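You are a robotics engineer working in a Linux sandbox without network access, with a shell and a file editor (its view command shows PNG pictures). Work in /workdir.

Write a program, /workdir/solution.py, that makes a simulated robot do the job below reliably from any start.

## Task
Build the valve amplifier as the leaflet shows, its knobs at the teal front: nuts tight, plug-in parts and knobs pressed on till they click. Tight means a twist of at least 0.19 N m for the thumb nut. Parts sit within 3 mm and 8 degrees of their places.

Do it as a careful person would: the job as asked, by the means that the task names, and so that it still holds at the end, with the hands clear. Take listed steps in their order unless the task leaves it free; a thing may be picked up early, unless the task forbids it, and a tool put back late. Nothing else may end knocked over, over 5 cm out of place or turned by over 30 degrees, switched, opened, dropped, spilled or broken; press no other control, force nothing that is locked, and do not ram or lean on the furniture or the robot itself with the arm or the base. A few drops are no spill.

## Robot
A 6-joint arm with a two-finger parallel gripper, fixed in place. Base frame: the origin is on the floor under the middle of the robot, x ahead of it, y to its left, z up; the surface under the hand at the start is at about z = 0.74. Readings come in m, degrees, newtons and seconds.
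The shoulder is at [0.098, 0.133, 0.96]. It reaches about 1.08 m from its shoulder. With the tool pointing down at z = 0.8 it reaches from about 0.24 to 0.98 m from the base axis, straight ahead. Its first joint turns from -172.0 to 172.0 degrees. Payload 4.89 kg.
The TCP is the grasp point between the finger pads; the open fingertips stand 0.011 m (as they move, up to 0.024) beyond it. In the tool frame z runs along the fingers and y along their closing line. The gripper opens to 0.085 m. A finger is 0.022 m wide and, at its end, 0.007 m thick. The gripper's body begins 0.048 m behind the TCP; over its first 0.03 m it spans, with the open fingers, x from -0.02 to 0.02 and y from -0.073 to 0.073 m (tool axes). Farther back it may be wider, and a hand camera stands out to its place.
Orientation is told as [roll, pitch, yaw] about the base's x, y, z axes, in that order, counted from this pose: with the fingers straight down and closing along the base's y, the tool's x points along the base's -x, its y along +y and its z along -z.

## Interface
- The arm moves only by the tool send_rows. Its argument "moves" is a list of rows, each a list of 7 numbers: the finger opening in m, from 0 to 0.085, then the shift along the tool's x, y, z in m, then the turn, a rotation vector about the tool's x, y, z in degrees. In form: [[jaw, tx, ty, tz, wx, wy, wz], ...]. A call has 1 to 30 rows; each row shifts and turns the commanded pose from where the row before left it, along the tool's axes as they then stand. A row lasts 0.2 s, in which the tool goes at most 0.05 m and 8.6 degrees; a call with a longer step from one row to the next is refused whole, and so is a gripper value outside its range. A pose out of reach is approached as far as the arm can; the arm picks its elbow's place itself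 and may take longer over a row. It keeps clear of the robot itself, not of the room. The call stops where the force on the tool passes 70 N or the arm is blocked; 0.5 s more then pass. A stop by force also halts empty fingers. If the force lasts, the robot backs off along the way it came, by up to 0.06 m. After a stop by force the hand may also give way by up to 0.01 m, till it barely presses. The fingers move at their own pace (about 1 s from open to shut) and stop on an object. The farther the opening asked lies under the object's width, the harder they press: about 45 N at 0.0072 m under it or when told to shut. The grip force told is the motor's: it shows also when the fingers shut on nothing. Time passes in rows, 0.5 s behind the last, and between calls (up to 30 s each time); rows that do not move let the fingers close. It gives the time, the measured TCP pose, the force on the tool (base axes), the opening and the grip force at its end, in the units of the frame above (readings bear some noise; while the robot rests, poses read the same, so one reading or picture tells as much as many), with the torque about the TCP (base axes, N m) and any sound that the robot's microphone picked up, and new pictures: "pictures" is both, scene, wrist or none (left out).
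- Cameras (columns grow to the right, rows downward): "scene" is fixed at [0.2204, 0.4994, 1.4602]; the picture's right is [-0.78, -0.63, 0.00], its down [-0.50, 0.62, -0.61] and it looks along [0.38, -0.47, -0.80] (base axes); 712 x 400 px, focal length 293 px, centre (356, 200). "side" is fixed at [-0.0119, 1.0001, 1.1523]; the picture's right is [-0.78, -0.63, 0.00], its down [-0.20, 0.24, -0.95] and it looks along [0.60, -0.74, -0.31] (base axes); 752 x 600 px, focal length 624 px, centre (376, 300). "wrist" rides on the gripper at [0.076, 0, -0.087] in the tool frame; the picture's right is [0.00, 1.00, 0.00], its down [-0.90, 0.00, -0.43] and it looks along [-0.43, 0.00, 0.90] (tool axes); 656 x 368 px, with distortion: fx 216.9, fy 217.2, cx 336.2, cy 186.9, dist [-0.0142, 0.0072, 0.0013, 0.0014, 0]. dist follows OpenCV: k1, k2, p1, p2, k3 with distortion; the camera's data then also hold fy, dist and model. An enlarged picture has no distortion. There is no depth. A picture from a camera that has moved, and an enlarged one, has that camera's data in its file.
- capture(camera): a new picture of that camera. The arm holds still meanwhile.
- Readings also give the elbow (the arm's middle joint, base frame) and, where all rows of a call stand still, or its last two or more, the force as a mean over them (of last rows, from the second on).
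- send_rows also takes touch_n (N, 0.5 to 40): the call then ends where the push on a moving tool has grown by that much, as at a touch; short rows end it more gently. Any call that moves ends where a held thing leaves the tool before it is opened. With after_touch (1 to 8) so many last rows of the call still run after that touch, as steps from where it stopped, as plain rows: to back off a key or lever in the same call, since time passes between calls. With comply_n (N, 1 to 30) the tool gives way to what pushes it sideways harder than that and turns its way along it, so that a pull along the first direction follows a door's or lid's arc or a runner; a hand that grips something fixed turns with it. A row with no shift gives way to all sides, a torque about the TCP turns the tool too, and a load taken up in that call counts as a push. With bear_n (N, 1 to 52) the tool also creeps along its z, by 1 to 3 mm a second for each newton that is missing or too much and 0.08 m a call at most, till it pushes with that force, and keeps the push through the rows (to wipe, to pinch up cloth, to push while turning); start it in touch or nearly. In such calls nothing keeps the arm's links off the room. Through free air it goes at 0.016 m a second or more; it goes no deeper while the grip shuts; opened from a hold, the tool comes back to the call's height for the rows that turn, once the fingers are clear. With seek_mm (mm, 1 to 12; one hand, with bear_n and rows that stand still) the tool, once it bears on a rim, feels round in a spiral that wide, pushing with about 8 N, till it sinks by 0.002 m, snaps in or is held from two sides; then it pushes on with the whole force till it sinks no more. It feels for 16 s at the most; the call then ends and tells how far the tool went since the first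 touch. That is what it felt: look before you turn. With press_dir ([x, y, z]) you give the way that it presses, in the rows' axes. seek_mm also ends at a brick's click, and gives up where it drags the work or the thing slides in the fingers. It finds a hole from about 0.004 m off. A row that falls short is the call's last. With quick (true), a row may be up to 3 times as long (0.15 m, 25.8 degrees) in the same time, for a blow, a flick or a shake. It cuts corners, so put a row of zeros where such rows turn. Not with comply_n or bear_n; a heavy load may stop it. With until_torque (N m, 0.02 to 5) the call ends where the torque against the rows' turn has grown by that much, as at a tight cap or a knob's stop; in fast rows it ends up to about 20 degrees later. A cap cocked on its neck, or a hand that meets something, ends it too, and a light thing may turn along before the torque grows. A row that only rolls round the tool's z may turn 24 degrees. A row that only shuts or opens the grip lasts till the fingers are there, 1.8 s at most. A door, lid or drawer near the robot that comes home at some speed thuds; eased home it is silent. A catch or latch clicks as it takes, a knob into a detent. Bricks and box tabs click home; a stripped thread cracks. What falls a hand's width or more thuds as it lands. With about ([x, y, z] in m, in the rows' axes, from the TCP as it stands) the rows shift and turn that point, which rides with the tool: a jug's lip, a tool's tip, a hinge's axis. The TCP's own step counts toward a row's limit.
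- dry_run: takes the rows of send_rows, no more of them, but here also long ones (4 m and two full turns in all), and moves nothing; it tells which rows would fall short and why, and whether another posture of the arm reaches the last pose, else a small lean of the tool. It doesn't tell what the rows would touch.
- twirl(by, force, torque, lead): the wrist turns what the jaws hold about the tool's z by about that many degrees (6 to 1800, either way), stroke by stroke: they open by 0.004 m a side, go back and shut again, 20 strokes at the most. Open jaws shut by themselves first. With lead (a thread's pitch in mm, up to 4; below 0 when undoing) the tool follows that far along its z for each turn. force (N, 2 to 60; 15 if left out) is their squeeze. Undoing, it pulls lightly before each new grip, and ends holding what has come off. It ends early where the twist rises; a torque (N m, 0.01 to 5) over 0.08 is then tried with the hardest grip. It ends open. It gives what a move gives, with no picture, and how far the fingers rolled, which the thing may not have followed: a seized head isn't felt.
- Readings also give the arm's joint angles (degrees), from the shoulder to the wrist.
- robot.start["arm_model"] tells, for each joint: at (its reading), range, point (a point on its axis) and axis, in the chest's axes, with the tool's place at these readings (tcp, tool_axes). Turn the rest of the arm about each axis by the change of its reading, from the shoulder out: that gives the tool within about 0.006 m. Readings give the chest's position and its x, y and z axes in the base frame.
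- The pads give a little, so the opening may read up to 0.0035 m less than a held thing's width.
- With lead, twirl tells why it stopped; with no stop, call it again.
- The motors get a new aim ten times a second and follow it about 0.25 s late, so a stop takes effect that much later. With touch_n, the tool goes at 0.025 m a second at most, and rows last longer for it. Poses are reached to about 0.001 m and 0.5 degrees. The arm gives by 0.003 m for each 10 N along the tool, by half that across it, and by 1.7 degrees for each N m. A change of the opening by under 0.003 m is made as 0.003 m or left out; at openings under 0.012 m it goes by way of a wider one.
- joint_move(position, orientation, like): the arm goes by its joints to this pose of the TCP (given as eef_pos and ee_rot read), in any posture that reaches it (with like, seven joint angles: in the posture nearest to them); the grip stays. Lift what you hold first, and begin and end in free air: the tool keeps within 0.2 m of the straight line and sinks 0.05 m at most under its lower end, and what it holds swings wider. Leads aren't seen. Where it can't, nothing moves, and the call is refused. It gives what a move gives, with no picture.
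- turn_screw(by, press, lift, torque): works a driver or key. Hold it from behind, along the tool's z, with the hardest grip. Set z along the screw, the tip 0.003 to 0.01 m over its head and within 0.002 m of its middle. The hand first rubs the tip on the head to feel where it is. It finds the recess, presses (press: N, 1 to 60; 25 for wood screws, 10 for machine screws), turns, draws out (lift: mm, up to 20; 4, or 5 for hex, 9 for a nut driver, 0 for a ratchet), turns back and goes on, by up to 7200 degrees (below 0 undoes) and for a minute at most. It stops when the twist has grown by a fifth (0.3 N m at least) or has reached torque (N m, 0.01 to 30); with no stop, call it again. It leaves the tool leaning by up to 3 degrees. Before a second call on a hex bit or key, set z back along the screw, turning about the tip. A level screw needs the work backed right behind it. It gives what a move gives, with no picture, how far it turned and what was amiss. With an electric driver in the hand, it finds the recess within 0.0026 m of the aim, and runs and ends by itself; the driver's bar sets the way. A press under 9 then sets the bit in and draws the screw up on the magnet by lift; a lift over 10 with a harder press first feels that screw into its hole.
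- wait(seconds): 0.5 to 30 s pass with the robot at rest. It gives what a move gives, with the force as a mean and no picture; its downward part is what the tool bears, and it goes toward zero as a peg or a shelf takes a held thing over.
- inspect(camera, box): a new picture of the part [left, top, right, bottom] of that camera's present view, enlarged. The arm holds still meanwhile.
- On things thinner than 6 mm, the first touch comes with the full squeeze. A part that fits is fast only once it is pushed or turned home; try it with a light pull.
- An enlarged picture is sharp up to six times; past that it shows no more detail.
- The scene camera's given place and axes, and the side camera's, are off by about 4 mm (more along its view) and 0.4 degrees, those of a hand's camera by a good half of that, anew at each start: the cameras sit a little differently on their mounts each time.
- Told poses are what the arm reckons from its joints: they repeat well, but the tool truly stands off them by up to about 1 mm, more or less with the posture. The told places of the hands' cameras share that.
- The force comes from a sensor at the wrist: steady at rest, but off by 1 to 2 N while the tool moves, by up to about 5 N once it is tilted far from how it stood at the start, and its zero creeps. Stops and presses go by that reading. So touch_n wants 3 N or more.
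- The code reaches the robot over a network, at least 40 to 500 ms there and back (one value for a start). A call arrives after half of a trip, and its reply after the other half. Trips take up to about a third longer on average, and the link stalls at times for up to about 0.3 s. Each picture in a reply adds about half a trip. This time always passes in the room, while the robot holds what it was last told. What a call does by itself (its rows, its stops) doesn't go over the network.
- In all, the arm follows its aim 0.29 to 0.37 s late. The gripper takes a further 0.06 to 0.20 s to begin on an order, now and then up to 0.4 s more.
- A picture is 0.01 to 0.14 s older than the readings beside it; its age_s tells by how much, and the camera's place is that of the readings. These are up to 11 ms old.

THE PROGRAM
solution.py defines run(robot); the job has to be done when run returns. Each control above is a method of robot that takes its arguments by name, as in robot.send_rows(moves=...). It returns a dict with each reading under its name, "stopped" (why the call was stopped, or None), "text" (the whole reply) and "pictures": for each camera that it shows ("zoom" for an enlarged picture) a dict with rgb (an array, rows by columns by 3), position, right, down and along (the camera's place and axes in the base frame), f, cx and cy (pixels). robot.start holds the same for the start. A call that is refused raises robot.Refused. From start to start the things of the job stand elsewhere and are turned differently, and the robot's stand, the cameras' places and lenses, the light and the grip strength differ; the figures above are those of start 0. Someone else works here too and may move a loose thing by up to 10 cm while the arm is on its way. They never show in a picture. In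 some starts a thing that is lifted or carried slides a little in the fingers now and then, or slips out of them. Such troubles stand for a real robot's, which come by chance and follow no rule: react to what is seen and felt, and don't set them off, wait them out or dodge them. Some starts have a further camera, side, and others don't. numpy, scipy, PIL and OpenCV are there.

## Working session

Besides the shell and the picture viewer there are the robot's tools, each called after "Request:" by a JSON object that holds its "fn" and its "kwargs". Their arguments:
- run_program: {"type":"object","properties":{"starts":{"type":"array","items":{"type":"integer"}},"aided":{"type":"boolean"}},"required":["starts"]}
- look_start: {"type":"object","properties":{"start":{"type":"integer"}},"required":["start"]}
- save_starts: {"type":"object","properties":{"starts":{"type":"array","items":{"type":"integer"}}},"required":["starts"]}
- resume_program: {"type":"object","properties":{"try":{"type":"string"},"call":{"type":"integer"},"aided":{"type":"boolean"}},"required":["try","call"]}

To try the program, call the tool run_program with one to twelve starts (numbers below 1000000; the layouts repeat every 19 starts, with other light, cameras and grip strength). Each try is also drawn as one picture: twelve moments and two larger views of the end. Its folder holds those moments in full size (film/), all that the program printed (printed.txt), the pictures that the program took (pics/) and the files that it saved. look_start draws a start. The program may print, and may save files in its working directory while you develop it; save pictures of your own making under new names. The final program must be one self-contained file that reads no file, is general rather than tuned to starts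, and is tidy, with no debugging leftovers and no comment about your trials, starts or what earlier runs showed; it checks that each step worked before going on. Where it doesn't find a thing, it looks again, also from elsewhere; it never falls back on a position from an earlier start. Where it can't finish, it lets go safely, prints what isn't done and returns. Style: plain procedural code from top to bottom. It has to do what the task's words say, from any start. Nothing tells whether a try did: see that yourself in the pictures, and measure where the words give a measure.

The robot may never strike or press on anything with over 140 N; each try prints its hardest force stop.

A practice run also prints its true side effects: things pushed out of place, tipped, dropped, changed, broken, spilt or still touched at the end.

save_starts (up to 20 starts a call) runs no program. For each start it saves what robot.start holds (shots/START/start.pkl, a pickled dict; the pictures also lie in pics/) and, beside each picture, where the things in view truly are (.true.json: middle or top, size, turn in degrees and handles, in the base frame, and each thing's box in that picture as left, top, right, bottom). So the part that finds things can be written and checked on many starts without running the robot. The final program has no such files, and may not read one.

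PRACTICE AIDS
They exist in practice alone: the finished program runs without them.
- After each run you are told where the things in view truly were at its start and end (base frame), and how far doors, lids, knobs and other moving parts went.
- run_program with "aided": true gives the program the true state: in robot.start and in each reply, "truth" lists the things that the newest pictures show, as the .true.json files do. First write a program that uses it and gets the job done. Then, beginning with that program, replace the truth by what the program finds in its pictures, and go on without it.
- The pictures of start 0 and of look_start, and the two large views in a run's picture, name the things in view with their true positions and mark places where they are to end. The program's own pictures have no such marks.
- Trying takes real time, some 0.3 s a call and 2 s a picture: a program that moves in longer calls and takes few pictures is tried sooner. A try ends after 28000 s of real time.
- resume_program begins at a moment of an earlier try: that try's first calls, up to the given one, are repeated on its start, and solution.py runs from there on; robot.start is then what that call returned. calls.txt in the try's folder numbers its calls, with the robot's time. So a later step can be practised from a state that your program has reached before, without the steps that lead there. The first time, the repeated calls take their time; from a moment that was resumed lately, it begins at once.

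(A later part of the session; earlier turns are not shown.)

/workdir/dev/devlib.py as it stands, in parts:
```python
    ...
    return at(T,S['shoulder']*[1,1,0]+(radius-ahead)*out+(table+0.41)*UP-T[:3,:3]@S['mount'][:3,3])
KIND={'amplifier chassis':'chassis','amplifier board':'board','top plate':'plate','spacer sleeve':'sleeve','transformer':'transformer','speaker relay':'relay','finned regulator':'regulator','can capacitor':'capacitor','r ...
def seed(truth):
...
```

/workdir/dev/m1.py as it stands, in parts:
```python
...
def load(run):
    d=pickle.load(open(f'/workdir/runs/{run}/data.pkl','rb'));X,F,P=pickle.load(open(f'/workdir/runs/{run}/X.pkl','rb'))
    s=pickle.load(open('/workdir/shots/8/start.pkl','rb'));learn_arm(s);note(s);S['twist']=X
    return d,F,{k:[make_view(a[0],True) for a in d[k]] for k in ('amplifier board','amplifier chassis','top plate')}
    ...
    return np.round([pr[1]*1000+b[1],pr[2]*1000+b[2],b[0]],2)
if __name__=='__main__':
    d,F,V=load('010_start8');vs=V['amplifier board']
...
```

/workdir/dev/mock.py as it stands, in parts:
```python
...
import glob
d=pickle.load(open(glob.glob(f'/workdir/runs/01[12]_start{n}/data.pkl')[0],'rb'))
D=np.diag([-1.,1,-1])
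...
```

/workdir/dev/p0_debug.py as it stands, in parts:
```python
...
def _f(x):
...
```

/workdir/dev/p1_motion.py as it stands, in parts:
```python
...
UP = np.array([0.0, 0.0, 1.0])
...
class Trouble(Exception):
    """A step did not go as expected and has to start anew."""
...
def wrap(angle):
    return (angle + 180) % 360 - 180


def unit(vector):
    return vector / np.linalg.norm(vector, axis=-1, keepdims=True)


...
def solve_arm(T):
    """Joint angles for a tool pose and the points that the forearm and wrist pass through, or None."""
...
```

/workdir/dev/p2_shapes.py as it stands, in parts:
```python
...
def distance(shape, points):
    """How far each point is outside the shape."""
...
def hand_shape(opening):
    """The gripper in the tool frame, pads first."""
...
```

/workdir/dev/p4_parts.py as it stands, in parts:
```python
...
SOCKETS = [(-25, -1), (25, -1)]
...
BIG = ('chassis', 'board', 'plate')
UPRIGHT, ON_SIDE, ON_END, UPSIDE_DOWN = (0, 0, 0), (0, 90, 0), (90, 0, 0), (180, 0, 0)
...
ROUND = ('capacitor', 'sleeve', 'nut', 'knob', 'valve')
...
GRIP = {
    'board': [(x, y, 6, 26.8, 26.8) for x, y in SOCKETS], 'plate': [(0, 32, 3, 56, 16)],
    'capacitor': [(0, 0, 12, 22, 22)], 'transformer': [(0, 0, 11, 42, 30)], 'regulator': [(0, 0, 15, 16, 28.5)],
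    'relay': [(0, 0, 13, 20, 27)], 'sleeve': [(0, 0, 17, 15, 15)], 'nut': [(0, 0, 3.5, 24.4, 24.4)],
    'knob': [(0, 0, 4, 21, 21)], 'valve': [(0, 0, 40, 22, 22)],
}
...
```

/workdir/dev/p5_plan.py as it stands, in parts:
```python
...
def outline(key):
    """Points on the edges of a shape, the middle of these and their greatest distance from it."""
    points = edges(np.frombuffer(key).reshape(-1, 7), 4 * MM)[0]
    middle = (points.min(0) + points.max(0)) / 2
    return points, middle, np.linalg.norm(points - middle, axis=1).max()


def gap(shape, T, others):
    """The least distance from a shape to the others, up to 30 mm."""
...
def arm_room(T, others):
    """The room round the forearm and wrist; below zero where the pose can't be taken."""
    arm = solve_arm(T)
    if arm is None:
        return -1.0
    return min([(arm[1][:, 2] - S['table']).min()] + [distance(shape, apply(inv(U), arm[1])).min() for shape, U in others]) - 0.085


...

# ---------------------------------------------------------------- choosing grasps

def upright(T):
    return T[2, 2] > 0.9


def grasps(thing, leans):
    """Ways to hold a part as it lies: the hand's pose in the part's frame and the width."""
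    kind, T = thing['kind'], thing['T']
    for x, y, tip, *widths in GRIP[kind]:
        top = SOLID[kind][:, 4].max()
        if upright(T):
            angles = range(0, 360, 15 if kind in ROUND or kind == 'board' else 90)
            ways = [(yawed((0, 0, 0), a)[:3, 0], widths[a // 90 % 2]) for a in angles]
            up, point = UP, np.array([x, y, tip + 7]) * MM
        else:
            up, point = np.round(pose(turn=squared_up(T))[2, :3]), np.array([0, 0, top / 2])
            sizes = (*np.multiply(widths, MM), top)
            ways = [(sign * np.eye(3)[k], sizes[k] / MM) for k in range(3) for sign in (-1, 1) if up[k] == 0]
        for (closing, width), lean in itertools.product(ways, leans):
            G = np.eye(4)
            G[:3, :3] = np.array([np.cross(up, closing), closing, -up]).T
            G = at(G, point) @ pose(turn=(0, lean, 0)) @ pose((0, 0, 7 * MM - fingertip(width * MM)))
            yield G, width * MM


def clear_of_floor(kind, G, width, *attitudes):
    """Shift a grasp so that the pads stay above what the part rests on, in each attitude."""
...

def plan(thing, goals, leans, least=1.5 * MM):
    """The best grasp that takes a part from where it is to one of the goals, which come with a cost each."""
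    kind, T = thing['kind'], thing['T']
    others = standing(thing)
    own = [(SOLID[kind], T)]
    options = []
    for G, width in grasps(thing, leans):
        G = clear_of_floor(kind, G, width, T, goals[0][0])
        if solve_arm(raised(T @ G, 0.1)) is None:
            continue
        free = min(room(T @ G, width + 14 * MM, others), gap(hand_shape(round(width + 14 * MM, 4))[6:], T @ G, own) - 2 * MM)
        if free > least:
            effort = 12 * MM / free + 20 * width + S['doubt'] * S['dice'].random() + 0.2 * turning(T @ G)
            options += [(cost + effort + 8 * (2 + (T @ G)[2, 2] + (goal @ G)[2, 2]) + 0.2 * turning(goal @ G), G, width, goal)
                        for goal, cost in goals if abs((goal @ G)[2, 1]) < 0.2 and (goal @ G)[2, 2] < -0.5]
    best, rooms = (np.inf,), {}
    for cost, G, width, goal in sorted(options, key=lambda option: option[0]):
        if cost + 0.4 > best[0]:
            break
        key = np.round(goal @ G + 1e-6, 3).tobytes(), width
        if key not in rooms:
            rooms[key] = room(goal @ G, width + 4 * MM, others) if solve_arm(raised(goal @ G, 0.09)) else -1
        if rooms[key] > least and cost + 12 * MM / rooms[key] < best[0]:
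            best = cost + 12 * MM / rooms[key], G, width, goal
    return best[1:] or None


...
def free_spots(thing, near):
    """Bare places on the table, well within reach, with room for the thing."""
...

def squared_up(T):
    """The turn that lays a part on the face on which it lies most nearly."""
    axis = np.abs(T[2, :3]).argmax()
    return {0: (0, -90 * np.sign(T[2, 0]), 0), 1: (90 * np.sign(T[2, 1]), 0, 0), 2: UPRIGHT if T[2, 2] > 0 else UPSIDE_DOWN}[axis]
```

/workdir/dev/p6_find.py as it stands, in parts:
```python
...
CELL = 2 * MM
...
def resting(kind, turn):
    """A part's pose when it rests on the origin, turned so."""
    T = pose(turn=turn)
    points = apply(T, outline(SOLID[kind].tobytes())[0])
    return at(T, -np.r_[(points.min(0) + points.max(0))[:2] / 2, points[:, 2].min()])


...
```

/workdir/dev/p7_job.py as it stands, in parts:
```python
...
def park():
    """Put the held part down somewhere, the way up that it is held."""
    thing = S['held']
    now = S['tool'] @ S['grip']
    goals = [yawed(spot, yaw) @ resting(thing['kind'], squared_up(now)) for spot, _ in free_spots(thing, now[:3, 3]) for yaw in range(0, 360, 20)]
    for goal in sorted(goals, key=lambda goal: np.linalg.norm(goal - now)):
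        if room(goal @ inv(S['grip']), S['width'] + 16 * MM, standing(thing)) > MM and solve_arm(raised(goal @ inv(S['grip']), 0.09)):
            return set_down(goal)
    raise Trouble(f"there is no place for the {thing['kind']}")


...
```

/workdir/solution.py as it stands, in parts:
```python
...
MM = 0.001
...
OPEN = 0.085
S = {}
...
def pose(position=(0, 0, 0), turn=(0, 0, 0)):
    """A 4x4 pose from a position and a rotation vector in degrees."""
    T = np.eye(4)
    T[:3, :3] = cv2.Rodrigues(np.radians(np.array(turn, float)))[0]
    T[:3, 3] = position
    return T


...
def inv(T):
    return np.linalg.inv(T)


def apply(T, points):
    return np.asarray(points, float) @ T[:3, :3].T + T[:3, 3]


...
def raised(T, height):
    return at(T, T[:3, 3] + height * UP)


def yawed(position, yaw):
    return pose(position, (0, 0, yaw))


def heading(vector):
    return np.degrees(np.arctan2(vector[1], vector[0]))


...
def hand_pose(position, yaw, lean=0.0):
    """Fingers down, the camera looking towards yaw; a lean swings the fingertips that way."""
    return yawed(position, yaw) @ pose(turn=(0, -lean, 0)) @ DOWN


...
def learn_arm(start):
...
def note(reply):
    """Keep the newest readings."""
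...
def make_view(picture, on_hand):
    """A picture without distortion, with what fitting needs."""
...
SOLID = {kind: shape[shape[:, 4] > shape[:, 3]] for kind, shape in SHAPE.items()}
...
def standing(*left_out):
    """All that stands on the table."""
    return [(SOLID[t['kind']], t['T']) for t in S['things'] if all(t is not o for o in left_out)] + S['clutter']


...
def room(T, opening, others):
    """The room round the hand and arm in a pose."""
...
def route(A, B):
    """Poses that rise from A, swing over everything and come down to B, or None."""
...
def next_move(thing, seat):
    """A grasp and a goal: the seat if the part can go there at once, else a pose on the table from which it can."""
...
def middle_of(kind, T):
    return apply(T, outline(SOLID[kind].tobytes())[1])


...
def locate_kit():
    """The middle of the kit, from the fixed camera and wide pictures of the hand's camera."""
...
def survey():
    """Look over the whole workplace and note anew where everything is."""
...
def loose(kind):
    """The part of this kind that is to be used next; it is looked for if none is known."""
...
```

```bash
    if kind in CLICKING:
        move([S['aim']] * 3, bear_n=2)
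    if kind == 'nut':
        tighten(thing, goal)
    else:
        release(12 * MM if kind in BIG else 6 * MM)
    thing['seat'], thing['T'] = seat, goal


# ---------------------------------------------------------------- the job

def advance(kind, seat):
    """Do the next thing that brings a part of this kind to its seat. Gives True once it is there."""
    if not mounted():
        chassis = loose('chassis')
        chassis['seat'], S['chassis'] = np.eye(4), chassis['T']
    if S['studied'] is None or S['studied'] == 'chassis' != top_deck()['kind']:
        study_assembly()
    thing = loose(kind)
    if not thing['known'] and (kind in MARKS or kind == 'relay'):
        identify(thing)
    G, width, goal, direct = next_move(thing, S['chassis'] @ seat)
    log('plan', kind, direct, G, goal)
    if not pick(thing, G, width):
        return False
    if direct:
        insert(thing, inv(S['chassis']) @ goal)
    else:
        set_down(goal)
    return direct


def back_off():
    """Get the hand clear and empty after trouble."""
    for _ in range(3):
        try:
            send(between(S['aim'], raised(S['aim'], np.clip(0.12 - lowest(hand_shape(OPEN), S['aim']), 0.01, 0.08)), 0.015))
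            return park() if S['held'] else None
        except Trouble as trouble:
            print(trouble)


def install(kind, seat):
    S['doubt'] = 0
    for _ in range(16):
        try:
            if advance(kind, seat):
                return True
        except (Trouble, S['robot'].Refused) as trouble:
            print(f'{kind}: {trouble}')
            log('trouble')
            S['doubt'] += 1
            back_off()
            if S['doubt'] > 7:
                break
    return False


def run(robot):
    S.clear()
    S.update(robot=robot, things=[], clutter=[], lost={}, held=None, jaw=OPEN, table=0.74, tint=np.array([85.0, 115.0, 140.0]),
             twist=np.eye(4), certainty=np.diag(np.repeat([2, 0.4], 3) ** -2.0), looks=1, surveys=0, studied=None,
             dice=np.random.default_rng(0))
    learn_arm(robot.start)
    note(robot.start)
    S['centre'] = locate_kit()
    steps = list(STEPS)
    while steps and install(steps[0][0], pose(np.array(steps[0][1:]) * MM)):
        log('DONE', steps[0][0])
        steps.pop(0)
    send(between(S['aim'], raised(S['aim'], 0.1)))
    print('Not done: ' + ', '.join(step[0] for step in steps) if steps else 'The amplifier is built.')
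E
cat >> dev/p4_parts.py <<'E'

# The leaflet's steps: each part and its seat on the chassis.
STEPS = ([('board', 0, 0, 25)] + [('capacitor', x, y, 25) for x, y in CANS]
         + [(kind, *FRAMES[kind][:2], 25) for kind in ('transformer', 'regulator', 'relay')]
         + [('sleeve', x, y, 25) for x, y in STUDS] + [('plate', 0, 0, 62)] + [('nut', x, y, 61) for x, y in STUDS]
         + [('valve', x, y, 25) for x, y in SOCKETS] + [('knob', x, y, 63) for x, y in SHAFTS])
CLICKING = ('capacitor', 'transformer', 'regulator', 'relay', 'valve', 'knob')
# How high above its seat a part is brought, and below what height it has surely entered.
FITS = {'board': (62, 2.5), 'capacitor': (40, 4.3), 'transformer': (40, 4), 'regulator': (40, 4), 'relay': (40, 4),
        'sleeve': (60, 3), 'plate': (30, 2.5), 'nut': (25, 11), 'valve': (52, 8), 'knob': (30, 7)}
NUT_TORQUE = 0.26
E
sed -i "s/    'hem': \[box(0, 0, 0, 12, 424, 10)\],/    'hem': [box(0, 0, 0, 12, 424, 10)],\n    'rest': [box(0, 0, -17, -3, 170, 106)],/" dev/p4_parts.py
cat > dev/p0_debug.py <<'E'


# DEBUG BEGIN
import time
def _f(x):
    if isinstance(x, np.ndarray) and x.shape == (4, 4):
        return '<' + ' '.join(f'{v:.1f}' for v in x[:3, 3] * 1000) + '|' + ' '.join(f'{v:.1f}' for v in turn_of(x)) + '>'
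    if isinstance(x, (np.ndarray, list, tuple)):
        return '[' + ' '.join(_f(v) for v in x) + ']'
    if isinstance(x, (float, np.floating)):
        return f'{x:.2f}' if abs(x) > 0.02 or x == 0 else f'{x:.4f}'
    return str(x)
def log(*a):
    with open('log.txt', 'a') as f:
        f.write(f"{S['reply'].get('clock', 0):6.0f} c{S.get('calls', 0)} " + ' '.join(_f(x) for x in a) + '\n')
    if a[0] in ('DONE', 'trouble'):
        import pickle
        pickle.dump({k: S[k] for k in S if k not in ('robot', 'reply', 'lens')}, open(f"S_{S.get('calls', 0)}.pkl", 'wb'))
def snap(name, view, items, others=()):
    S['snaps'] = S.get('snaps', 0) + 1
    im = np.clip(view['rgb'][..., ::-1] * 1.2, 0, 255).astype(np.uint8)
    for shape, T in items:
        p, w = visible_edges(shape, T, view, others)
        if len(p) == 0: continue
        n, o, s = find_edges(view, apply(T, p), w @ T[:3, :3].T, 1.0)
        for (u, v), oo, ss in zip(project(view, apply(T, p))[0], o, s):
            cv2.circle(im, (int(u * 16), int(v * 16)), 14, (0, 255, 255) if abs(oo) < 1.3 and ss > .5 else (255, 0, 255), -1, cv2.LINE_AA, 4)
    cv2.imwrite(f"d{S['reply'].get('clock', 0):04.0f}_{S['snaps']}_{name}.jpg", im[::-1, ::-1])
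def snap_face(face):
    S['snaps'] = S.get('snaps', 0) + 1
    cv2.imwrite(f"d{S['reply'].get('clock', 0):04.0f}_{S['snaps']}_face.jpg", np.clip(face[::-1] ** 2, 0, 255).astype(np.uint8))
class _Count:
    def __init__(self, robot): self._r = robot
    def __getattr__(self, k):
        v = getattr(self._r, k)
        if k in ('start', 'Refused'): return v
        def call(**kw):
            r = v(**kw); S['calls'] = S.get('calls', 0) + 1
            odd = {q: r[q] for q in r if q not in ('eef_pos','ee_rot','contact_force','ft_torque','width','grip_force','joint angles','stopped','text','pictures','elbow','chest position','chest axes','truth','clock','mean force','fingers rolled','strokes') and not q.startswith(('joints allow','stopped in'))}
            if r.get('stopped') and 'changed by as much' not in r['stopped']: odd['stopped'] = r['stopped']
            if odd and k != 'inspect': log('   !', k, str(odd)[:400])
            return r
        return call
_run = run
def run(robot):
    try:
        _run(_Count(robot))
    finally:
        log('cpu', time.process_time())
# DEBUG END
E
cat > dev/build.py <<'E'
import sys,re
parts=['p1_motion','p2_shapes','p3_fit','p4_parts','p5_plan','p6_find','p7_job']
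src=''.join(open(f'/workdir/dev/{p}.py').read() for p in parts)
if 'final' in sys.argv:
    src=''.join(l for l in src.splitlines(True) if not re.match(r'\s*(log|snap|snap_face)\(',l))
else:
    src+=open('/workdir/dev/p0_debug.py').read()
    if len(sys.argv)>1: src+=open(sys.argv[1]).read()
open('/workdir/solution.py','w').write(src)
compile(src,'solution','exec')
print(len(src.splitlines()),'lines')
E
python3 dev/build.py; python3 -m pyflakes solution.py 2>&1 | head
```

```text
1465 lines
python3.13: No module named pyflakes
```

```bash
cd /workdir; cat > dev/offline.py <<'E'
import sys,glob,pickle,os,time
os.makedirs('/tmp/off',exist_ok=True);os.chdir('/tmp/off')
exec(open('/workdir/solution.py').read())
np.set_printoptions(precision=3,suppress=True,linewidth=200)
def log(*a): pass
def setup(n):
    d=pickle.load(open(glob.glob(f'/workdir/runs/01[12]_start{n}/data.pkl')[0],'rb'))
    class R: start=d['start']
    S.clear();S.update(robot=R, things=[], clutter=[], lost={}, held=None, jaw=OPEN, table=0.74, tint=np.array([85.0, 115.0, 140.0]),twist=np.eye(4), certainty=np.diag(np.repeat([2, 0.4], 3) ** -2.0), looks=1, surveys=0, studied=None,dice=np.random.default_rng(0),doubt=0)
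    learn_arm(d['start']);note(d['start']);return d
def do_survey(n):
    global move,take_tiles
    d=setup(n);m0=move;k=[0]
    def move(*a,**kw): k[0]+=1;return {'pictures':{'wrist':d['wide'][0]}}
    take_tiles=lambda places:[make_view(p,True) for p in d['tiles']]
    t=time.time();S['centre']=c=locate_kit();t1=time.time();survey();move=m0
    tc=np.mean([t['centre'] for t in d['truth'] if t['name'] in('amplifier board','top plate','amplifier chassis')],0)
    L=[T for s,T in S['clutter'] if s is SOLID['leaflet']]
    pl=[t for t in S['things'] if t['kind']=='plate'][0]
    print(n,'kit err',round(np.linalg.norm((c-tc)[:2])*1000),'looks',k[0],'things',len(S['things']),'leaf',[np.round(apply(inv(yawed(T[:3,3],heading(T[:3,0]))),pl['T'][:3,3])*1000) for T in L],'t',round(t1-t),round(time.time()-t1))
    pickle.dump({k:S[k] for k in ('things','clutter','bare','twist','centre')},open(f'/tmp/sv{n}.pkl','wb'))
def do_plan(n,turn=0):
    setup(n);S.update(pickle.load(open(f'/tmp/sv{n}.pkl','rb')));S['aim']=hand_pose(S['centre']*(.7,.7,0)+(0,0,1.05),heading(S['centre']))
    ch=loose('chassis');ch['seat']=np.eye(4);S['chassis']=ch['T'];out=[];t0=time.time();tr=0
    for t in S['things']:
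        if t['kind'] in('relay','capacitor','regulator'): t['T']=yawed(middle_of(t['kind'],t['T']),turn)@pose(-middle_of(t['kind'],t['T']))@t['T'] if turn%180==0 or t['kind']=='relay' else t['T']
    for kind,*p in STEPS:
        seat=pose(np.array(p)*MM);s=kind[:3]
        for i in range(5):
            th=loose(kind)
            try: G,w,goal,direct=next_move(th,S['chassis']@seat)
            except Trouble as e: s+='!!'+str(e);break
            lean=np.degrees(np.arccos(np.clip(-(th['T']@G)[2,2],-1,1)));fr=room(th['T']@G,w+.014,standing(th))*1000;fg=room(goal@G,w+.004,standing(th))*1000
            if lean>5 or not direct or min(fr,fg)<3: s+=f"({lean:.0f},{fr:.0f},{fg:.0f})"
            t1=time.time()
            if route(S['aim'],raised(th['T']@G,.06)) is None: s+='?a'
            S.update(held=th,grip=inv(G),width=w)
            if route(raised(th['T']@G,.04),raised(goal@G,FITS[kind][0]*MM if direct else .025)) is None: s+='?b'
            tr+=time.time()-t1
            S['held']=None;th['T']=goal;S['aim']=S['tool']=raised(goal@G,.06)
            if direct: th['seat']=inv(S['chassis'])@goal;break
        if len(s)>3: out.append(s)
    print(n,f't{time.time()-t0:.0f}/{tr:.0f}',' '.join(out),flush=True)
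if __name__=='__main__':
    for n in range(int(sys.argv[2]),19,2):
        do_survey(n) if sys.argv[1]=='s' else do_plan(n,int(sys.argv[3]))
E
export OMP_NUM_THREADS=1; time (python3 dev/offline.py s 0 & python3 dev/offline.py s 1; wait) 2>&1 | tail -22
```

```text
1 kit err 8 looks 1 things 22 leaf [array([  50., -117.,   18.])] t 7 14
3 kit err 16 looks 1 things 22 leaf [array([ -12., -108.,   16.])] t 6 13
5 kit err 5 looks 1 things 22 leaf [array([ 43., -93.,  18.])] t 7 13
7 kit err 1 looks 1 things 22 leaf [array([ 32., -90.,  12.])] t 6 13
9 kit err 7 looks 1 things 22 leaf [array([ 11., -85.,  17.])] t 6 13
11 kit err 7 looks 1 things 22 leaf [array([ 48., -83.,  19.])] t 6 13
13 kit err 6 looks 1 things 22 leaf [array([  32., -101.,   17.])] t 6 12
15 kit err 10 looks 1 things 22 leaf [array([ 38., -81.,  15.])] t 6 12
17 kit err 8 looks 1 things 22 leaf [array([  44., -101.,   15.])] t 6 12
0 kit err 5 looks 1 things 22 leaf [array([ 62., -85.,  22.])] t 7 14
2 kit err 10 looks 1 things 22 leaf [array([ 79., -85.,  17.])] t 6 13
4 kit err 5 looks 1 things 22 leaf [array([ 23., -94.,  17.])] t 6 13
6 kit err 3 looks 1 things 22 leaf [array([  53., -114.,   18.])] t 6 13
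8 kit err 10 looks 1 things 22 leaf [array([ 27., -95.,  16.])] t 6 12
10 kit err 4 looks 1 things 22 leaf [array([ 50., -88.,  17.])] t 6 14
12 kit err 5 looks 1 things 22 leaf [array([ 43., -92.,  17.])] t 6 13
14 kit err 4 looks 1 things 22 leaf [array([ 44., -97.,  16.])] t 6 13
16 kit err 6 looks 1 things 22 leaf [array([  38., -130.,   21.])] t 6 13
18 kit err 5 looks 1 things 22 leaf [array([ 36., -97.,  17.])] t 6 12
real	3m13.340s
user	5m54.852s
sys	0m8.690s
```

```bash
cd /workdir
export OMP_NUM_THREADS=1; time (python3 dev/offline.py p 0 0 & python3 dev/offline.py p 1 180; wait) 2>&1 | tail -22
```

```text
1 t11/4 boa!!there is no free place on the table cap(45,8,7) cap(35,8,7) tra(30,13,12) reg(15,13,12)(45,8,7) rel(45,3,7)
0 t12/3 boa(15,8,12) cap(45,8,7) cap(0,9,8)(45,8,7) reg(45,8,7)(0,20,3) rel(15,11,10)(45,8,7)(0,18,3)
3 t13/3 boa(8,10,15) cap(0,9,8)(45,8,7) cap(15,9,9)(0,9,8)(45,8,7) reg(45,8,7)(0,20,3) rel(45,8,7)(0,18,3) val(15,22,26)
2 t12/4 cap(0,9,8)(45,8,7) cap(0,9,8)(35,8,7) reg(35,9,7)(0,20,3) rel(45,8,7)(0,18,3)
5 t9/3 cap(45,8,7) cap(35,3,7) reg(35,9,7)(0,20,3) rel(35,9,7)(0,18,3)
4 t11/3 cap(45,8,7) cap(45,8,7) reg(35,9,7)(0,20,3) rel(45,8,7)(0,18,3)
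7 t8/3 boa(18,13,12) cap(35,8,7) cap(35,8,7) reg(35,9,7)(0,20,3) rel(35,9,7)(0,18,3)
6 t13/4 boa(15,8,12) cap(0,10,8)(45,8,7) cap(0,9,8)(45,8,7) reg(45,8,7)(0,20,3) rel(45,13,13)?b(45,8,7)(0,18,3)
9 t11/3 boa(15,8,12) cap(45,8,7) cap(45,8,7) tra(15,15,13) reg(45,16,15)(45,8,7)(0,20,3) rel(35,7,7)(0,18,3)
8 t11/3 cap(45,8,7) cap(35,8,7) reg(45,8,7)(0,20,3) rel(45,8,7)(0,18,3)
11 t12/3 cap(0,8,8)(0,9,8)(0,9,8)(0,9,8)(0,9,8) cap(0,9,8)(0,9,8)(0,9,8)(0,9,8)(0,9,8) reg(15,13,12)(35,9,7)(0,20,3) rel(45,8,7)(0,18,3) sle(15,20,19)
10 t11/3 boa!!the board cannot be gripped where it lies cap(0,7,8)(45,8,7) cap(15,9,9)(45,8,7) reg(35,9,7) rel(45,8,7) pla(15,11,15)
13 t10/3 boa!!there is no free place on the table cap(45,8,7) cap(35,8,7) tra(15,15,13) reg(15,13,12)(45,8,7) rel(35,9,7)
12 t12/3 cap(15,10,9)(45,8,7) cap(45,8,7) reg(15,13,12)(45,8,7)(0,20,3) rel(15,11,10)(45,8,7)(0,18,3)
15 t12/4 boa(45,9,11) cap(35,2,7) cap(45,8,7) reg(15,13,12)(45,8,7)(0,20,3) rel(45,8,7)(0,18,3)
14 t12/3 boa!!there is no free place on the table cap(0,9,8)(45,8,7) cap(0,9,8)(45,8,7) reg(45,8,7) rel(15,11,10)(45,8,7) pla(15,8,14)
17 t12/3 boa(12,8,12) cap(0,9,8)(45,8,7) cap(45,8,7) reg(45,8,7)(0,20,3) rel(45,8,7)(0,18,3)
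16 t16/4 cap(0,9,8)(45,8,7) cap(15,9,9)(0,9,8)(45,8,7) reg(45,8,7)(0,20,3) rel(15,11,10)(15,11,10)(15,11,10)(15,11,10)(15,11,10) sle(15,20,19)
18 t12/3 cap(0,9,8)(45,8,7) cap(15,10,9)(45,8,7) reg(45,8,7)(0,20,3) rel(45,8,7)(0,18,3)
real	2m2.480s
user	3m39.593s
sys	0m0.162s
```

```bash
cd /workdir; python3 - <<'E'
p=open('dev/p5_plan.py').read()
a=p.index("def plan(")
p=p[:a]+'''def roomy_grasps(thing, T, goal, leans):
    """The grasps with room for the hand, for a part that lies at T and is to end the same way up as the goal."""
    kind, others = thing['kind'], standing(thing)
    for G, width in grasps(kind, T, leans):
        G = clear_of_floor(kind, G, width, T, goal)
        if abs((goal @ G)[2, 1]) < 0.2 and (goal @ G)[2, 2] < -0.5 and solve_arm(raised(T @ G, 0.1)):
            body = hand_shape(round(width + 14 * MM, 4))[6:]
            free = min(room(T @ G, width + 14 * MM, others), gap(body, T @ G, [(SOLID[kind], T)]) - 2 * MM)
            if free > LEAST_ROOM:
                yield G, width, free


def turning(T):
    """How far the wrist is turned from its middle in a pose, from 0 to 1."""
    return abs(wrap(heading(T[:3, 1]) - 90 - heading(T[:3, 3] - S['shoulder']))) / 180


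def plan(thing, goals, leans):
    """The best grasp that takes a part to one of the goals, which come with a cost each: grasp, width and goal."""
    T, others, options = thing['T'], standing(thing), []
    for G, width, free in roomy_grasps(thing, T, goals[0][0], leans) if goals else []:
        effort = 12 * MM / free + 20 * width + S['doubt'] * S['dice'].random() + 0.2 * turning(T @ G)
        options += [(cost + effort + 8 * (2 + (T @ G)[2, 2] + (goal @ G)[2, 2]) + 0.2 * turning(goal @ G), G, width, goal)
                    for goal, cost in goals]
    best, rooms = (np.inf,), {}
    for cost, G, width, goal in sorted(options, key=lambda option: option[0]):
        if cost + 0.4 > best[0]:
            break
        key = np.round(goal @ G + 1e-6, 3).tobytes(), width
        if key not in rooms:
            rooms[key] = room(goal @ G, width + 4 * MM, others) if solve_arm(raised(goal @ G, 0.09)) else -1
        if rooms[key] > LEAST_ROOM and cost + 12 * MM / rooms[key] < best[0]:
            best = cost + 12 * MM / rooms[key], G, width, goal
    return best[1:] or None


def free_poses(thing, turn, near, step=20):
    """Poses on the bare table, well within reach, in which a thing can rest turned so; each with a cost."""
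    kind, others = thing['kind'], standing(thing)
    corner, bare = S['bare']
    need = 0.07 if kind in BIG else 0.04
    spots = np.argwhere(bare[::8, ::8] > need) * 8 * CELL + corner
    spots = np.c_[spots, np.full(len(spots), S['table'])]
    clear = np.min([distance(shape, apply(inv(U), spots + 0.01 * UP)) for shape, U in others], 0)
    radius = np.linalg.norm((spots - S['shoulder'])[:, :2], axis=1)
    costs = 4 * np.linalg.norm(spots - near, axis=1) + 0.04 / np.clip(clear - need + 0.02, 0.01, 0.08) + 3 * np.abs(radius - 0.6)
    rest, rim = resting(kind, turn), outline(SOLID[kind][:1].tobytes())[0]
    goals, taken = [], []
    for k in np.argsort(costs):
        if clear[k] > need and 0.36 < radius[k] < 0.86 and all(np.linalg.norm(spots[k] - spot) > 0.06 for spot in taken):
            poses = [yawed(spots[k], yaw) @ rest for yaw in range(0, 360, step)]
            if kind in BIG:
                on_table = lambda T: ndimage.map_coordinates(bare, ((apply(T, rim)[:, :2] - corner) / CELL).T, order=0).min() > 0
                poses = [T for T in poses if on_table(T) and gap(SOLID[kind], T, others) > 8 * MM]
            cost = costs[k] + S['doubt'] * S['dice'].random()
            goals += [(T, cost) for T in poses]
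            taken += [spots[k]] if poses else []
        if len(taken) == 12:
            break
    return goals


def next_move(thing, seat):
    """Grasp, width, goal and whether that is the seat; if not, it is a pose on the table that brings the part nearer to it."""
    kind, T = thing['kind'], thing['T']
    slight, any_lean, tipping = (0, -15, 15, -30, 30), (0, -15, 15, -30, 30, -45, 45), (-55, -45, -35, 35, 45, 55)
    on_table = lambda turn, step=20: free_poses(thing, turn, (T[:3, 3] + seat[:3, 3]) / 2, step)
    if upright(T):
        turns = range(0, 360, 15) if kind in ROUND else (0, 180) if kind == 'regulator' else (0,)
        seats = [(seat @ yawed((0, 0, 0), turn), 0) for turn in turns]
        direct = plan(thing, seats, slight if kind in BIG else (0,))
        aside = None if direct else plan(thing, on_table(UPRIGHT), any_lean)
        direct = direct or (None if aside else plan(thing, seats, any_lean))
    elif squared_up(T) == UPSIDE_DOWN:
        direct, aside = None, (plan(thing, on_table(ON_SIDE), tipping) or plan(thing, on_table(ON_END), tipping)
                               or plan(thing, on_table(UPSIDE_DOWN), any_lean))
    else:
        direct, aside = None, plan(thing, on_table(UPRIGHT), tipping)
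        if not aside:
            inward = [(goal, cost) for goal, cost in on_table(squared_up(T), 30) if goal[:3, 2] @ unit(S['shoulder'] - goal[:3, 3]) > 0]
            aside = plan(thing, [(goal, cost) for goal, cost in inward if any(
                free > 6 * MM for _, _, free in roomy_grasps(thing, goal, seat, (-45, 45)))], any_lean)
    if not (direct or aside):
        raise Trouble(f'the {kind} cannot be gripped where it lies')
    return *(direct or aside), bool(direct)
'''
p=p.replace('''def grasps(thing, leans):
    """Ways to hold a part as it lies: the hand's pose in the part's frame and the width."""
    kind, T = thing['kind'], thing['T']
''','''def squared_up(T):
    """The turn that lays a part on the face on which it lies most nearly."""
    axis = np.abs(T[2, :3]).argmax()
    return {0: (0, -90 * np.sign(T[2, 0]), 0), 1: (90 * np.sign(T[2, 1]), 0, 0), 2: UPRIGHT if T[2, 2] > 0 else UPSIDE_DOWN}[axis]


def grasps(kind, T, leans):
    """Ways to hold a part as it lies: the hand's pose in the part's frame and the width."""
''')
p=p.replace("# ---------------------------------------------------------------- choosing grasps\n","# ---------------------------------------------------------------- choosing grasps\n\nLEAST_ROOM = 1.5 * MM\n\n")
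open('dev/p5_plan.py','w').write(p)
p=open('dev/p7_job.py').read()
p=p.replace("""    goals = [yawed(spot, yaw) @ resting(thing['kind'], squared_up(now)) for spot, _ in free_spots(thing, now[:3, 3]) for yaw in range(0, 360, 20)]
    for goal in sorted(goals, key=lambda goal: np.linalg.norm(goal - now)):""","""    for goal, _ in sorted(free_poses(thing, squared_up(now), now[:3, 3]), key=lambda item: item[1] + np.linalg.norm(item[0] - now)):""")
open('dev/p7_job.py','w').write(p)
E
python3 dev/build.py; export OMP_NUM_THREADS=1; time (python3 dev/offline.py p 0 0 & python3 dev/offline.py p 1 180; wait) 2>&1 | sed 's/(45,8,7)/S/g; s/(35,[89],7)/s/g; s/(0,20,3)//; s/(0,18,3)//' | tail -22
```

```text
1475 lines
1 t15/4 boa!!the board cannot be gripped where it lies capS caps tra(30,13,12) reg(15,13,12)S rel(45,3,7)
0 t18/3 boa(15,8,12) capS cap(0,10,8)S regS rel(15,11,10)S
3 t18/3 boa(8,10,15) cap(0,9,8)S cap(15,9,9)S regS relS val(15,22,26)
2 t19/4 cap(0,9,8)S cap(0,9,8)S regs relS
5 t11/3 capS cap(35,3,7) regs rels
4 t15/3 capS capS regs relS
7 t10/4 boa(18,13,12) caps caps regs rels
9 t15/3 boa(15,8,12) capS capS tra(15,15,13) reg(45,16,15)S rel(35,7,7)
6 t19/4 boa(15,8,12) cap(0,10,8)S cap(0,9,8)S regS rel(45,13,13)?bS
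8 t15/3 capS caps regS relS
11 t18/3 cap(0,8,8)S caps reg(15,13,12)S relS sle(15,20,19)
10 t15/3 boa!!the board cannot be gripped where it lies cap(0,7,8)S cap(15,9,9)S regs relS pla(15,11,15)
13 t15/3 boa(30,8,13) capS caps tra(15,15,13) reg(15,13,12)S rels
15 t16/4 boa(45,9,11) cap(35,2,7) capS reg(15,13,12)s relS
12 t20/3 cap(15,10,9)S capS reg(15,13,12)S rel(15,11,10)S
17 t16/3 boa(12,8,12) cap(0,9,8)S capS regS relS
14 t20/4 boa(32,8,12)?b cap(0,9,8)S cap(0,9,8)S regS rel(15,11,10)S pla(15,8,14)
16 t20/4 cap(0,9,8)S cap(15,10,9)S regS rel(15,11,10)S sle(15,20,19)
18 t19/4 cap(0,9,8)S cap(15,10,9)S regS relS
real	3m0.273s
user	5m12.357s
sys	0m0.196s
```

```bash
cd /workdir; cat > /tmp/a.py <<'E'
__name__='x'
exec(open('/workdir/dev/offline.py').read())
for n in (1,10,15,14):
    setup(n);S.update(pickle.load(open(f'/tmp/sv{n}.pkl','rb')))
    th=loose('board');ch=loose('chassis');seat=ch['T']@pose((0,0,.025));T=th['T']
    print(n,_f(T),_f(seat),np.linalg.norm((T[:3,3]-S['shoulder'])[:2]))
    gs=list(roomy_grasps(th,T,seat,(0,-15,15,-30,30,-45,45)))
    print(' grasps',[(round(np.degrees(np.arccos(-(T@G)[2,2]))),round(f*1000)) for G,w,f in gs][:12],len(gs))
    go=free_poses(th,UPRIGHT,(T[:3,3]+seat[:3,3])/2);print(' goals',len(go),{(round(g[0,3],2).item(),round(g[1,3],2).item()) for g,c in go})
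    print(' seat rooms',[round(room(seat@G,w+.004,standing(th))*1000) for G,w,f in gs][:20])
    if n in(1,10):
        for l in (30,45):
            print(l,[(round(heading((T@G)[:3,2])),round(room(T@G,w+.014,standing(th))*1000),round(arm_room(T@G,standing(th))*1000),round(gap(hand_shape(.0408)[6:],T@G,[(SOLID['board'],T)])*1000),solve_arm(raised(T@G,.1)) is not None) for G,w in grasps('board',T,(l,-l)) if solve_arm(T@G)][:16])
E
python3 /tmp/a.py
```

```text
1 <776.5 -765.8 756.5|0.9 -0.5 169.3> <547.1 -472.2 765.0|0.0 0.0 3.8> 1.048770273228413
 grasps [] 0
 goals 48 {(0.08, -0.42), (0.34, -0.35), (0.67, -0.32), (0.5, -0.32), (0.56, -0.32), (0.74, -0.32), (0.77, -0.39), (0.8, -0.32), (0.14, -0.42), (0.43, -0.32)}
 seat rooms []
30 [(-41, 6, 80, -9, True), (-26, 6, 91, -10, False), (-56, 6, 67, -4, True), (-41, 6, 80, -9, True), (-26, 6, 91, -10, False)]
45 [(-41, 4, 21, -3, True), (-41, 4, 21, -3, True), (-86, 4, 10, -10, True), (-71, -5, -5, -6, True), (-41, 4, 28, -10, True), (-26, 4, 45, -6, True), (-10, 4, 59, 0, True), (-86, 4, 10, -10, True), (-71, -5, -5, -6, True), (-56, 0, 0, -2, True), (-41, 4, 28, -10, True), (-26, 4, 45, -6, True), (-10, 4, 59, 0, True)]
10 <676.5 -827.6 756.5|0.3 -0.2 179.6> <479.8 -647.1 765.0|-0.0 -0.0 176.0> 1.0320453614758114
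 grasps [] 0
 goals 74 {(0.26, -0.41), (0.66, -0.38), (0.72, -0.38), (0.45, -0.38), (0.38, -0.39), (0.75, -0.44), (0.59, -0.38), (0.78, -0.38), (0.38, -0.46), (0.08, -0.46), (0.53, -0.38), (0.32, -0.43)}
 seat rooms []
30 [(-76, 6, 53, -8, True), (-46, 6, 54, -4, True), (-30, 6, 61, -9, True), (-76, 6, 53, -8, True), (-61, 6, 54, -10, True), (-46, 6, 54, -4, True), (-30, 6, 61, -9, True)]
45 [(-76, -8, -8, -3, True), (-45, -7, -7, -5, True), (-30, 0, 0, -3, True), (-76, -8, -8, -3, True), (-61, -11, -11, -10, True), (-45, -7, -7, -5, True), (-30, 0, 0, -3, True), (-91, -4, -4, -7, True), (-76, -9, -9, -10, True), (-45, -6, -6, -2, True), (-30, -3, -3, -10, True), (-15, 4, 14, -6, True), (-91, -4, -4, -7, True), (-76, -9, -9, -10, True), (-61, -8, -8, -6, True), (-45, -6, -6, -2, True)]
15 <784.8 654.4 755.3|0.0 -0.0 -89.2> <573.3 443.1 765.0|0.0 -0.0 -86.0> 0.9765323357890957
 grasps [(45, 7), (45, 7)] 2
 goals 66 {(0.32, 0.44), (0.39, 0.55), (0.35, 0.23), (0.32, 0.5), (0.34, 0.63), (0.32, 0.69), (0.34, 0.29), (0.39, 0.68), (0.47, 0.63), (0.32, 0.57), (0.32, 0.76), (0.4, 0.61)}
 seat rooms [4, 4]
14 <751.4 -726.3 751.9|-4.5 0.1 18.3> <570.8 -492.3 765.0|0.0 -0.0 -162.6> 1.0026416532847557
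 grasps [(34, 8), (34, 8), (34, 8), (33, 8), (32, 8), (47, 6), (46, 7), (34, 8), (34, 8), (34, 8), (34, 8), (33, 8)] 26
 goals 24 {(0.33, -0.39), (0.47, -0.32), (0.41, -0.32), (0.54, -0.32), (0.12, -0.36), (0.6, -0.32), (0.34, -0.32), (0.14, -0.42), (0.84, -0.36)}
 seat rooms [9, -1000, -1000, 13, 12, 8, 4, 13, 11, 9, 13, 13, 12, 8, 4, 13, 11, 9, -1000, 13]
```

```bash
cd /workdir; cat > /tmp/a.py <<'E'
__name__='x'
exec(open('/workdir/dev/offline.py').read())
for n in (1,10,15,13):
    setup(n);S.update(pickle.load(open(f'/tmp/sv{n}.pkl','rb')))
    th=loose('board');ch=loose('chassis');seat=ch['T']@pose((0,0,.025));T=th['T']
    for tip in (6,9,12):
        GRIP['board']=[(x, y, tip, 26.8, 26.8) for x, y in SOCKETS];out=[]
        for G,w in grasps('board',T,(-15,15,-22,22,-30,30,-37,37,-45,45)):
            G=clear_of_floor('board',G,w,T)
            if solve_arm(raised(T@G,.08)) and room(T@G,w+.014,standing(th))>.0015:
                h=hand_shape(.0408);g=[gap(h[i:i+1],T@G,[(SOLID['board'],T)])*1000 for i in range(len(h))]
                out.append((round(min(g),1),int(np.argmin(g)),round(np.degrees(np.arccos(-(T@G)[2,2]))),round(heading(G[:3,2])),int(np.sign(G[0,3]))))
        print(n,tip,len(out),str(sorted(out)[::-1][:6]).replace('np.float64',''))
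E
python3 /tmp/a.py
```

```text
1 6 21 [((-1.6), 7, 44, 135, 1), ((-1.7), 7, 36, 135, 1), ((-3.3), 7, 29, 135, 1), ((-3.3), 5, 44, 150, -1), ((-3.3), 4, 44, 150, -1), ((-4.4), 5, 44, 180, 1)]
1 9 21 [((-1.6), 7, 44, 135, 1), ((-1.6), 7, 29, 135, 1), ((-1.7), 7, 36, 135, 1), ((-3.0), 7, 44, 150, -1), ((-3.0), 6, 44, 150, -1), ((-3.8), 5, 44, 180, 1)]
1 12 21 [((-0.5), 7, 29, 135, 1), ((-1.6), 7, 44, 135, 1), ((-1.7), 7, 36, 135, 1), ((-3.3), 5, 44, 150, -1), ((-3.3), 4, 44, 150, -1), ((-4.4), 5, 44, 180, 1)]
10 6 25 [((-1.7), 6, 37, 135, 1), ((-3.3), 7, 30, 135, 1), ((-3.3), 6, 30, 135, 1), ((-3.3), 5, 45, 150, -1), ((-3.3), 4, 45, 150, -1), ((-4.5), 7, 37, 90, 1)]
10 9 25 [((-1.6), 7, 30, 135, 1), ((-1.6), 6, 30, 135, 1), ((-1.7), 6, 37, 135, 1), ((-3.0), 7, 45, 150, -1), ((-3.0), 6, 45, 150, -1), ((-5.0), 5, 37, 150, -1)]
10 12 29 [((-0.5), 7, 30, 135, 1), ((-0.5), 6, 30, 135, 1), ((-1.7), 6, 37, 135, 1), ((-3.3), 5, 45, 150, -1), ((-3.3), 4, 45, 150, -1), ((-3.7), 7, 37, 90, 1)]
15 6 113 [((1.8), 1, 22, 90, 1), ((1.8), 1, 15, 90, 1), ((1.8), 0, 22, 90, 1), ((1.8), 0, 15, 90, 1), ((0.6), 3, 22, 105, -1), ((0.6), 3, 22, 75, 1)]
15 9 113 [((2.2), 3, 22, 90, 1), ((2.2), 3, 15, 90, 1), ((2.2), 2, 22, 90, 1), ((2.2), 2, 15, 90, 1), ((1.7), 3, 15, 105, 1), ((1.7), 2, 15, 105, 1)]
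15 12 117 [((2.2), 3, 45, -165, 1), ((2.2), 3, 22, 90, 1), ((2.2), 3, 15, 90, 1), ((2.2), 2, 45, -165, 1), ((2.2), 2, 22, 90, 1), ((2.2), 2, 15, 90, 1)]
13 6 71 [((1.8), 1, 45, -90, 1), ((1.8), 1, 37, -90, 1), ((1.8), 0, 45, -90, 1), ((1.8), 0, 37, -90, 1), ((1.4), 1, 30, -60, 1), ((1.1), 5, 37, -30, 1)]
13 9 73 [((1.8), 1, 45, -90, 1), ((1.8), 1, 37, -90, 1), ((1.8), 0, 45, -90, 1), ((1.8), 0, 37, -90, 1), ((1.7), 1, 22, -30, -1), ((1.7), 1, 22, -45, -1)]
13 12 77 [((4.7), 1, 22, -45, -1), ((4.7), 0, 22, -45, -1), ((4.7), 0, 22, -60, -1), ((3.9), 2, 30, -60, 1), ((3.7), 1, 30, -45, 1), ((3.7), 1, 30, -45, -1)]
```

```bash
cd /workdir; python3 - <<'E'
p=open('dev/p5_plan.py').read()
p=p.replace('''            body = hand_shape(round(width + 14 * MM, 4))[6:]
            free = min(room(T @ G, width + 14 * MM, others), gap(body, T @ G, [(SOLID[kind], T)]) - 2 * MM)
            if free > LEAST_ROOM:
                yield G, width, free''','''            own = gap(hand_shape(round(width + SPARE, 4)), T @ G, [(SOLID[kind], T)]) if kind in BIG else 1
            if own > LEAST_ROOM and (free := min(room(T @ G, width + SPARE, others), 2 * own)) > LEAST_ROOM:
                yield G, width, free''')
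p=p.replace("LEAST_ROOM = 1.5 * MM\n","LEAST_ROOM = 1.5 * MM\nSPARE = 10 * MM\n")
p=p.replace("angles = range(0, 360, 15 if kind in ROUND or kind == 'board' else 90)","angles = range(0, 360, 15 if kind in ROUND else 6 if kind == 'board' else 90)")
p=p.replace("effort = 12 * MM / free + 20 * width +","effort = 12 * MM / free + 20 * width + 150 * (T @ G)[2, 3] +")
p=p.replace("slight, any_lean, tipping = (0, -15, 15, -30, 30), (0, -15, 15, -30, 30, -45, 45), (-55, -45, -35, 35, 45, 55)","slight, tipping = (-15, 15, -23, 23, -30, 30), (-55, -45, -35, 35, 45, 55)\n    any_lean = (0, *slight, -37, 37, -45, 45)")
p=p.replace("direct = plan(thing, seats, slight if kind in BIG else (0,))","direct = plan(thing, seats, (0,)) or (plan(thing, seats, slight) if kind in BIG else None)")
open('dev/p5_plan.py','w').write(p)
p=open('dev/p4_parts.py').read()
p=p.replace("[(x, y, 6, 26.8, 26.8) for x, y in SOCKETS]","[(x, y, tip, 26.8, 26.8) for x, y in SOCKETS for tip in (7, 13)]")
open('dev/p4_parts.py','w').write(p)
p=open('dev/p7_job.py').read()
p=p.replace("width + 14 * MM","width + SPARE")
open('dev/p7_job.py','w').write(p)
E
python3 dev/build.py; cat > /tmp/a.py <<'E'
__name__='x'
exec(open('/workdir/dev/offline.py').read())
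for n in range(int(sys.argv[1]),19,2):
    setup(n);S.update(pickle.load(open(f'/tmp/sv{n}.pkl','rb')))
    th=loose('board');ch=loose('chassis');seat=ch['T']@pose((0,0,.025));s=str(n)
    for i in range(3):
        T=th['T'];t=time.time()
        try: G,w,goal,direct=next_move(th,seat)
        except Trouble as e: s+=' FAIL';break
        s+=f" | lean {np.degrees(np.arccos(min(1,-G[2,2]))):.0f} z{apply(G,(0,0,.017))[2]*1000:.0f} own {gap(hand_shape(.0368),T@G,[(SOLID['board'],T)])*1000:.1f} t{time.time()-t:.0f}"
        th['T']=goal
        if direct: break
    print(s)
E
export OMP_NUM_THREADS=1; (python3 /tmp/a.py 0 & python3 /tmp/a.py 1; wait) 2>&1 | sort -n
```

```text
1476 lines
0 | lean 15 z14 own 3.9 t1
1 FAIL
2 | lean 0 z14 own 4.2 t1
3 | lean 0 z14 own 3.4 t1
4 | lean 0 z14 own 4.2 t1
5 | lean 0 z14 own 4.2 t1
6 | lean 15 z14 own 3.9 t1
7 | lean 15 z14 own 3.9 t1
8 | lean 0 z14 own 4.2 t1
9 | lean 15 z14 own 3.9 t1
10 FAIL
11 | lean 0 z14 own 4.2 t1
12 | lean 0 z14 own 4.2 t1
13 | lean 23 z20 own 5.0 t1
14 | lean 23 z20 own 5.0 t1
15 | lean 15 z14 own 3.0 t1
16 | lean 0 z14 own 4.2 t1
17 | lean 15 z14 own 3.9 t2
18 | lean 0 z14 own 4.2 t1
```

```bash
cd /workdir; cat > /tmp/a.py <<'E'
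__name__='x'
exec(open('/workdir/dev/offline.py').read())
for n in (int(sys.argv[1]),):
    setup(n);S.update(pickle.load(open(f'/tmp/sv{n}.pkl','rb')))
    th=loose('board');ch=loose('chassis');seat=ch['T']@pose((0,0,.025));T=th['T']
    GRIP['board']=[(x, y, 13, 26.8, 26.8) for x, y in SOCKETS]
    for dx in (0,3,6):
      for lift in (.1,.05):
        out=[]
        for G,w in grasps('board',T,(15,19,23,27,30,37,45)):
            G=G@pose((dx*MM*np.sign(G[2,0]),0,0))
            if solve_arm(raised(T@G,lift)) and solve_arm(T@G) and room(T@G,w+.01,standing(th))>.0015:
                h=hand_shape(.0368);g=[gap(h[i:i+1],T@G,[(SOLID['board'],T)])*1000 for i in range(8)]
                out.append((round(min(g),1),int(np.argmin(g)),round(np.degrees(np.arccos(-(T@G)[2,2]))),round(heading(G[:3,2])),int(np.sign(G[0,3]))))
        print(n,dx,lift,len(out),str(sorted(out)[::-1][:5]).replace('np.float64',''))
E
export OMP_NUM_THREADS=1; (python3 /tmp/a.py 1 & python3 /tmp/a.py 10; wait) 2>&1 | sort -n
```

```text
1 0 0.05 24 [((-2.1), 6, 29, 126, 1), ((-2.2), 4, 44, -174, 1), ((-3.4), 4, 44, 180, 1), ((-4.2), 6, 44, 150, -1), ((-4.4), 4, 36, 180, 1)]
1 0 0.1 20 [((-2.2), 4, 44, -174, 1), ((-3.4), 4, 44, 180, 1), ((-4.2), 6, 44, 150, -1), ((-4.6), 6, 44, 120, 1), ((-4.8), 6, 36, 120, 1)]
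1 3 0.05 20 [((-2.9), 4, 44, -174, 1), ((-3.0), 6, 29, 150, 1), ((-3.6), 4, 44, 150, -1), ((-4.4), 4, 44, 180, 1), ((-4.5), 6, 29, 156, 1)]
1 3 0.1 18 [((-2.9), 4, 44, -174, 1), ((-3.6), 4, 44, 150, -1), ((-4.4), 4, 44, 180, 1), ((-4.6), 6, 44, 120, 1), ((-4.8), 6, 36, 120, 1)]
1 6 0.05 18 [((-0.0), 6, 29, 150, 1), ((-2.9), 4, 44, -174, 1), ((-4.4), 4, 44, 180, 1), ((-4.6), 6, 44, 120, 1), ((-4.6), 6, 36, 150, 1)]
1 6 0.1 17 [((-2.9), 4, 44, -174, 1), ((-4.4), 4, 44, 180, 1), ((-4.6), 6, 44, 120, 1), ((-4.6), 6, 36, 150, 1), ((-4.7), 4, 36, 168, 1)]
10 0 0.05 42 [((0.5), 6, 27, 138, 1), ((0.2), 6, 30, 132, 1), ((0.1), 6, 27, 132, 1), ((-0.3), 6, 30, 96, 1), ((-1.1), 6, 37, 84, 1)]
10 0 0.1 37 [((0.5), 6, 27, 138, 1), ((0.2), 6, 30, 132, 1), ((0.1), 6, 27, 132, 1), ((-1.6), 6, 30, 138, 1), ((-1.7), 6, 27, 144, 1)]
10 3 0.05 44 [((2.3), 6, 27, 138, 1), ((1.4), 6, 30, 138, 1), ((1.3), 6, 27, 144, 1), ((0.2), 6, 30, 132, 1), ((0.1), 6, 27, 132, 1)]
10 3 0.1 41 [((2.3), 6, 27, 138, 1), ((1.4), 6, 30, 138, 1), ((0.2), 6, 30, 132, 1), ((0.1), 6, 27, 132, 1), ((-0.0), 6, 30, 102, 1)]
10 6 0.05 42 [((3.0), 6, 30, 102, 1), ((2.9), 6, 37, 90, 1), ((2.5), 6, 30, 138, 1), ((2.3), 6, 30, 144, 1), ((2.3), 6, 27, 138, 1)]
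10 6 0.1 36 [((2.9), 6, 37, 90, 1), ((2.5), 6, 30, 138, 1), ((2.3), 6, 30, 144, 1), ((0.7), 6, 37, 96, 1), ((0.6), 6, 37, 132, 1)]
```

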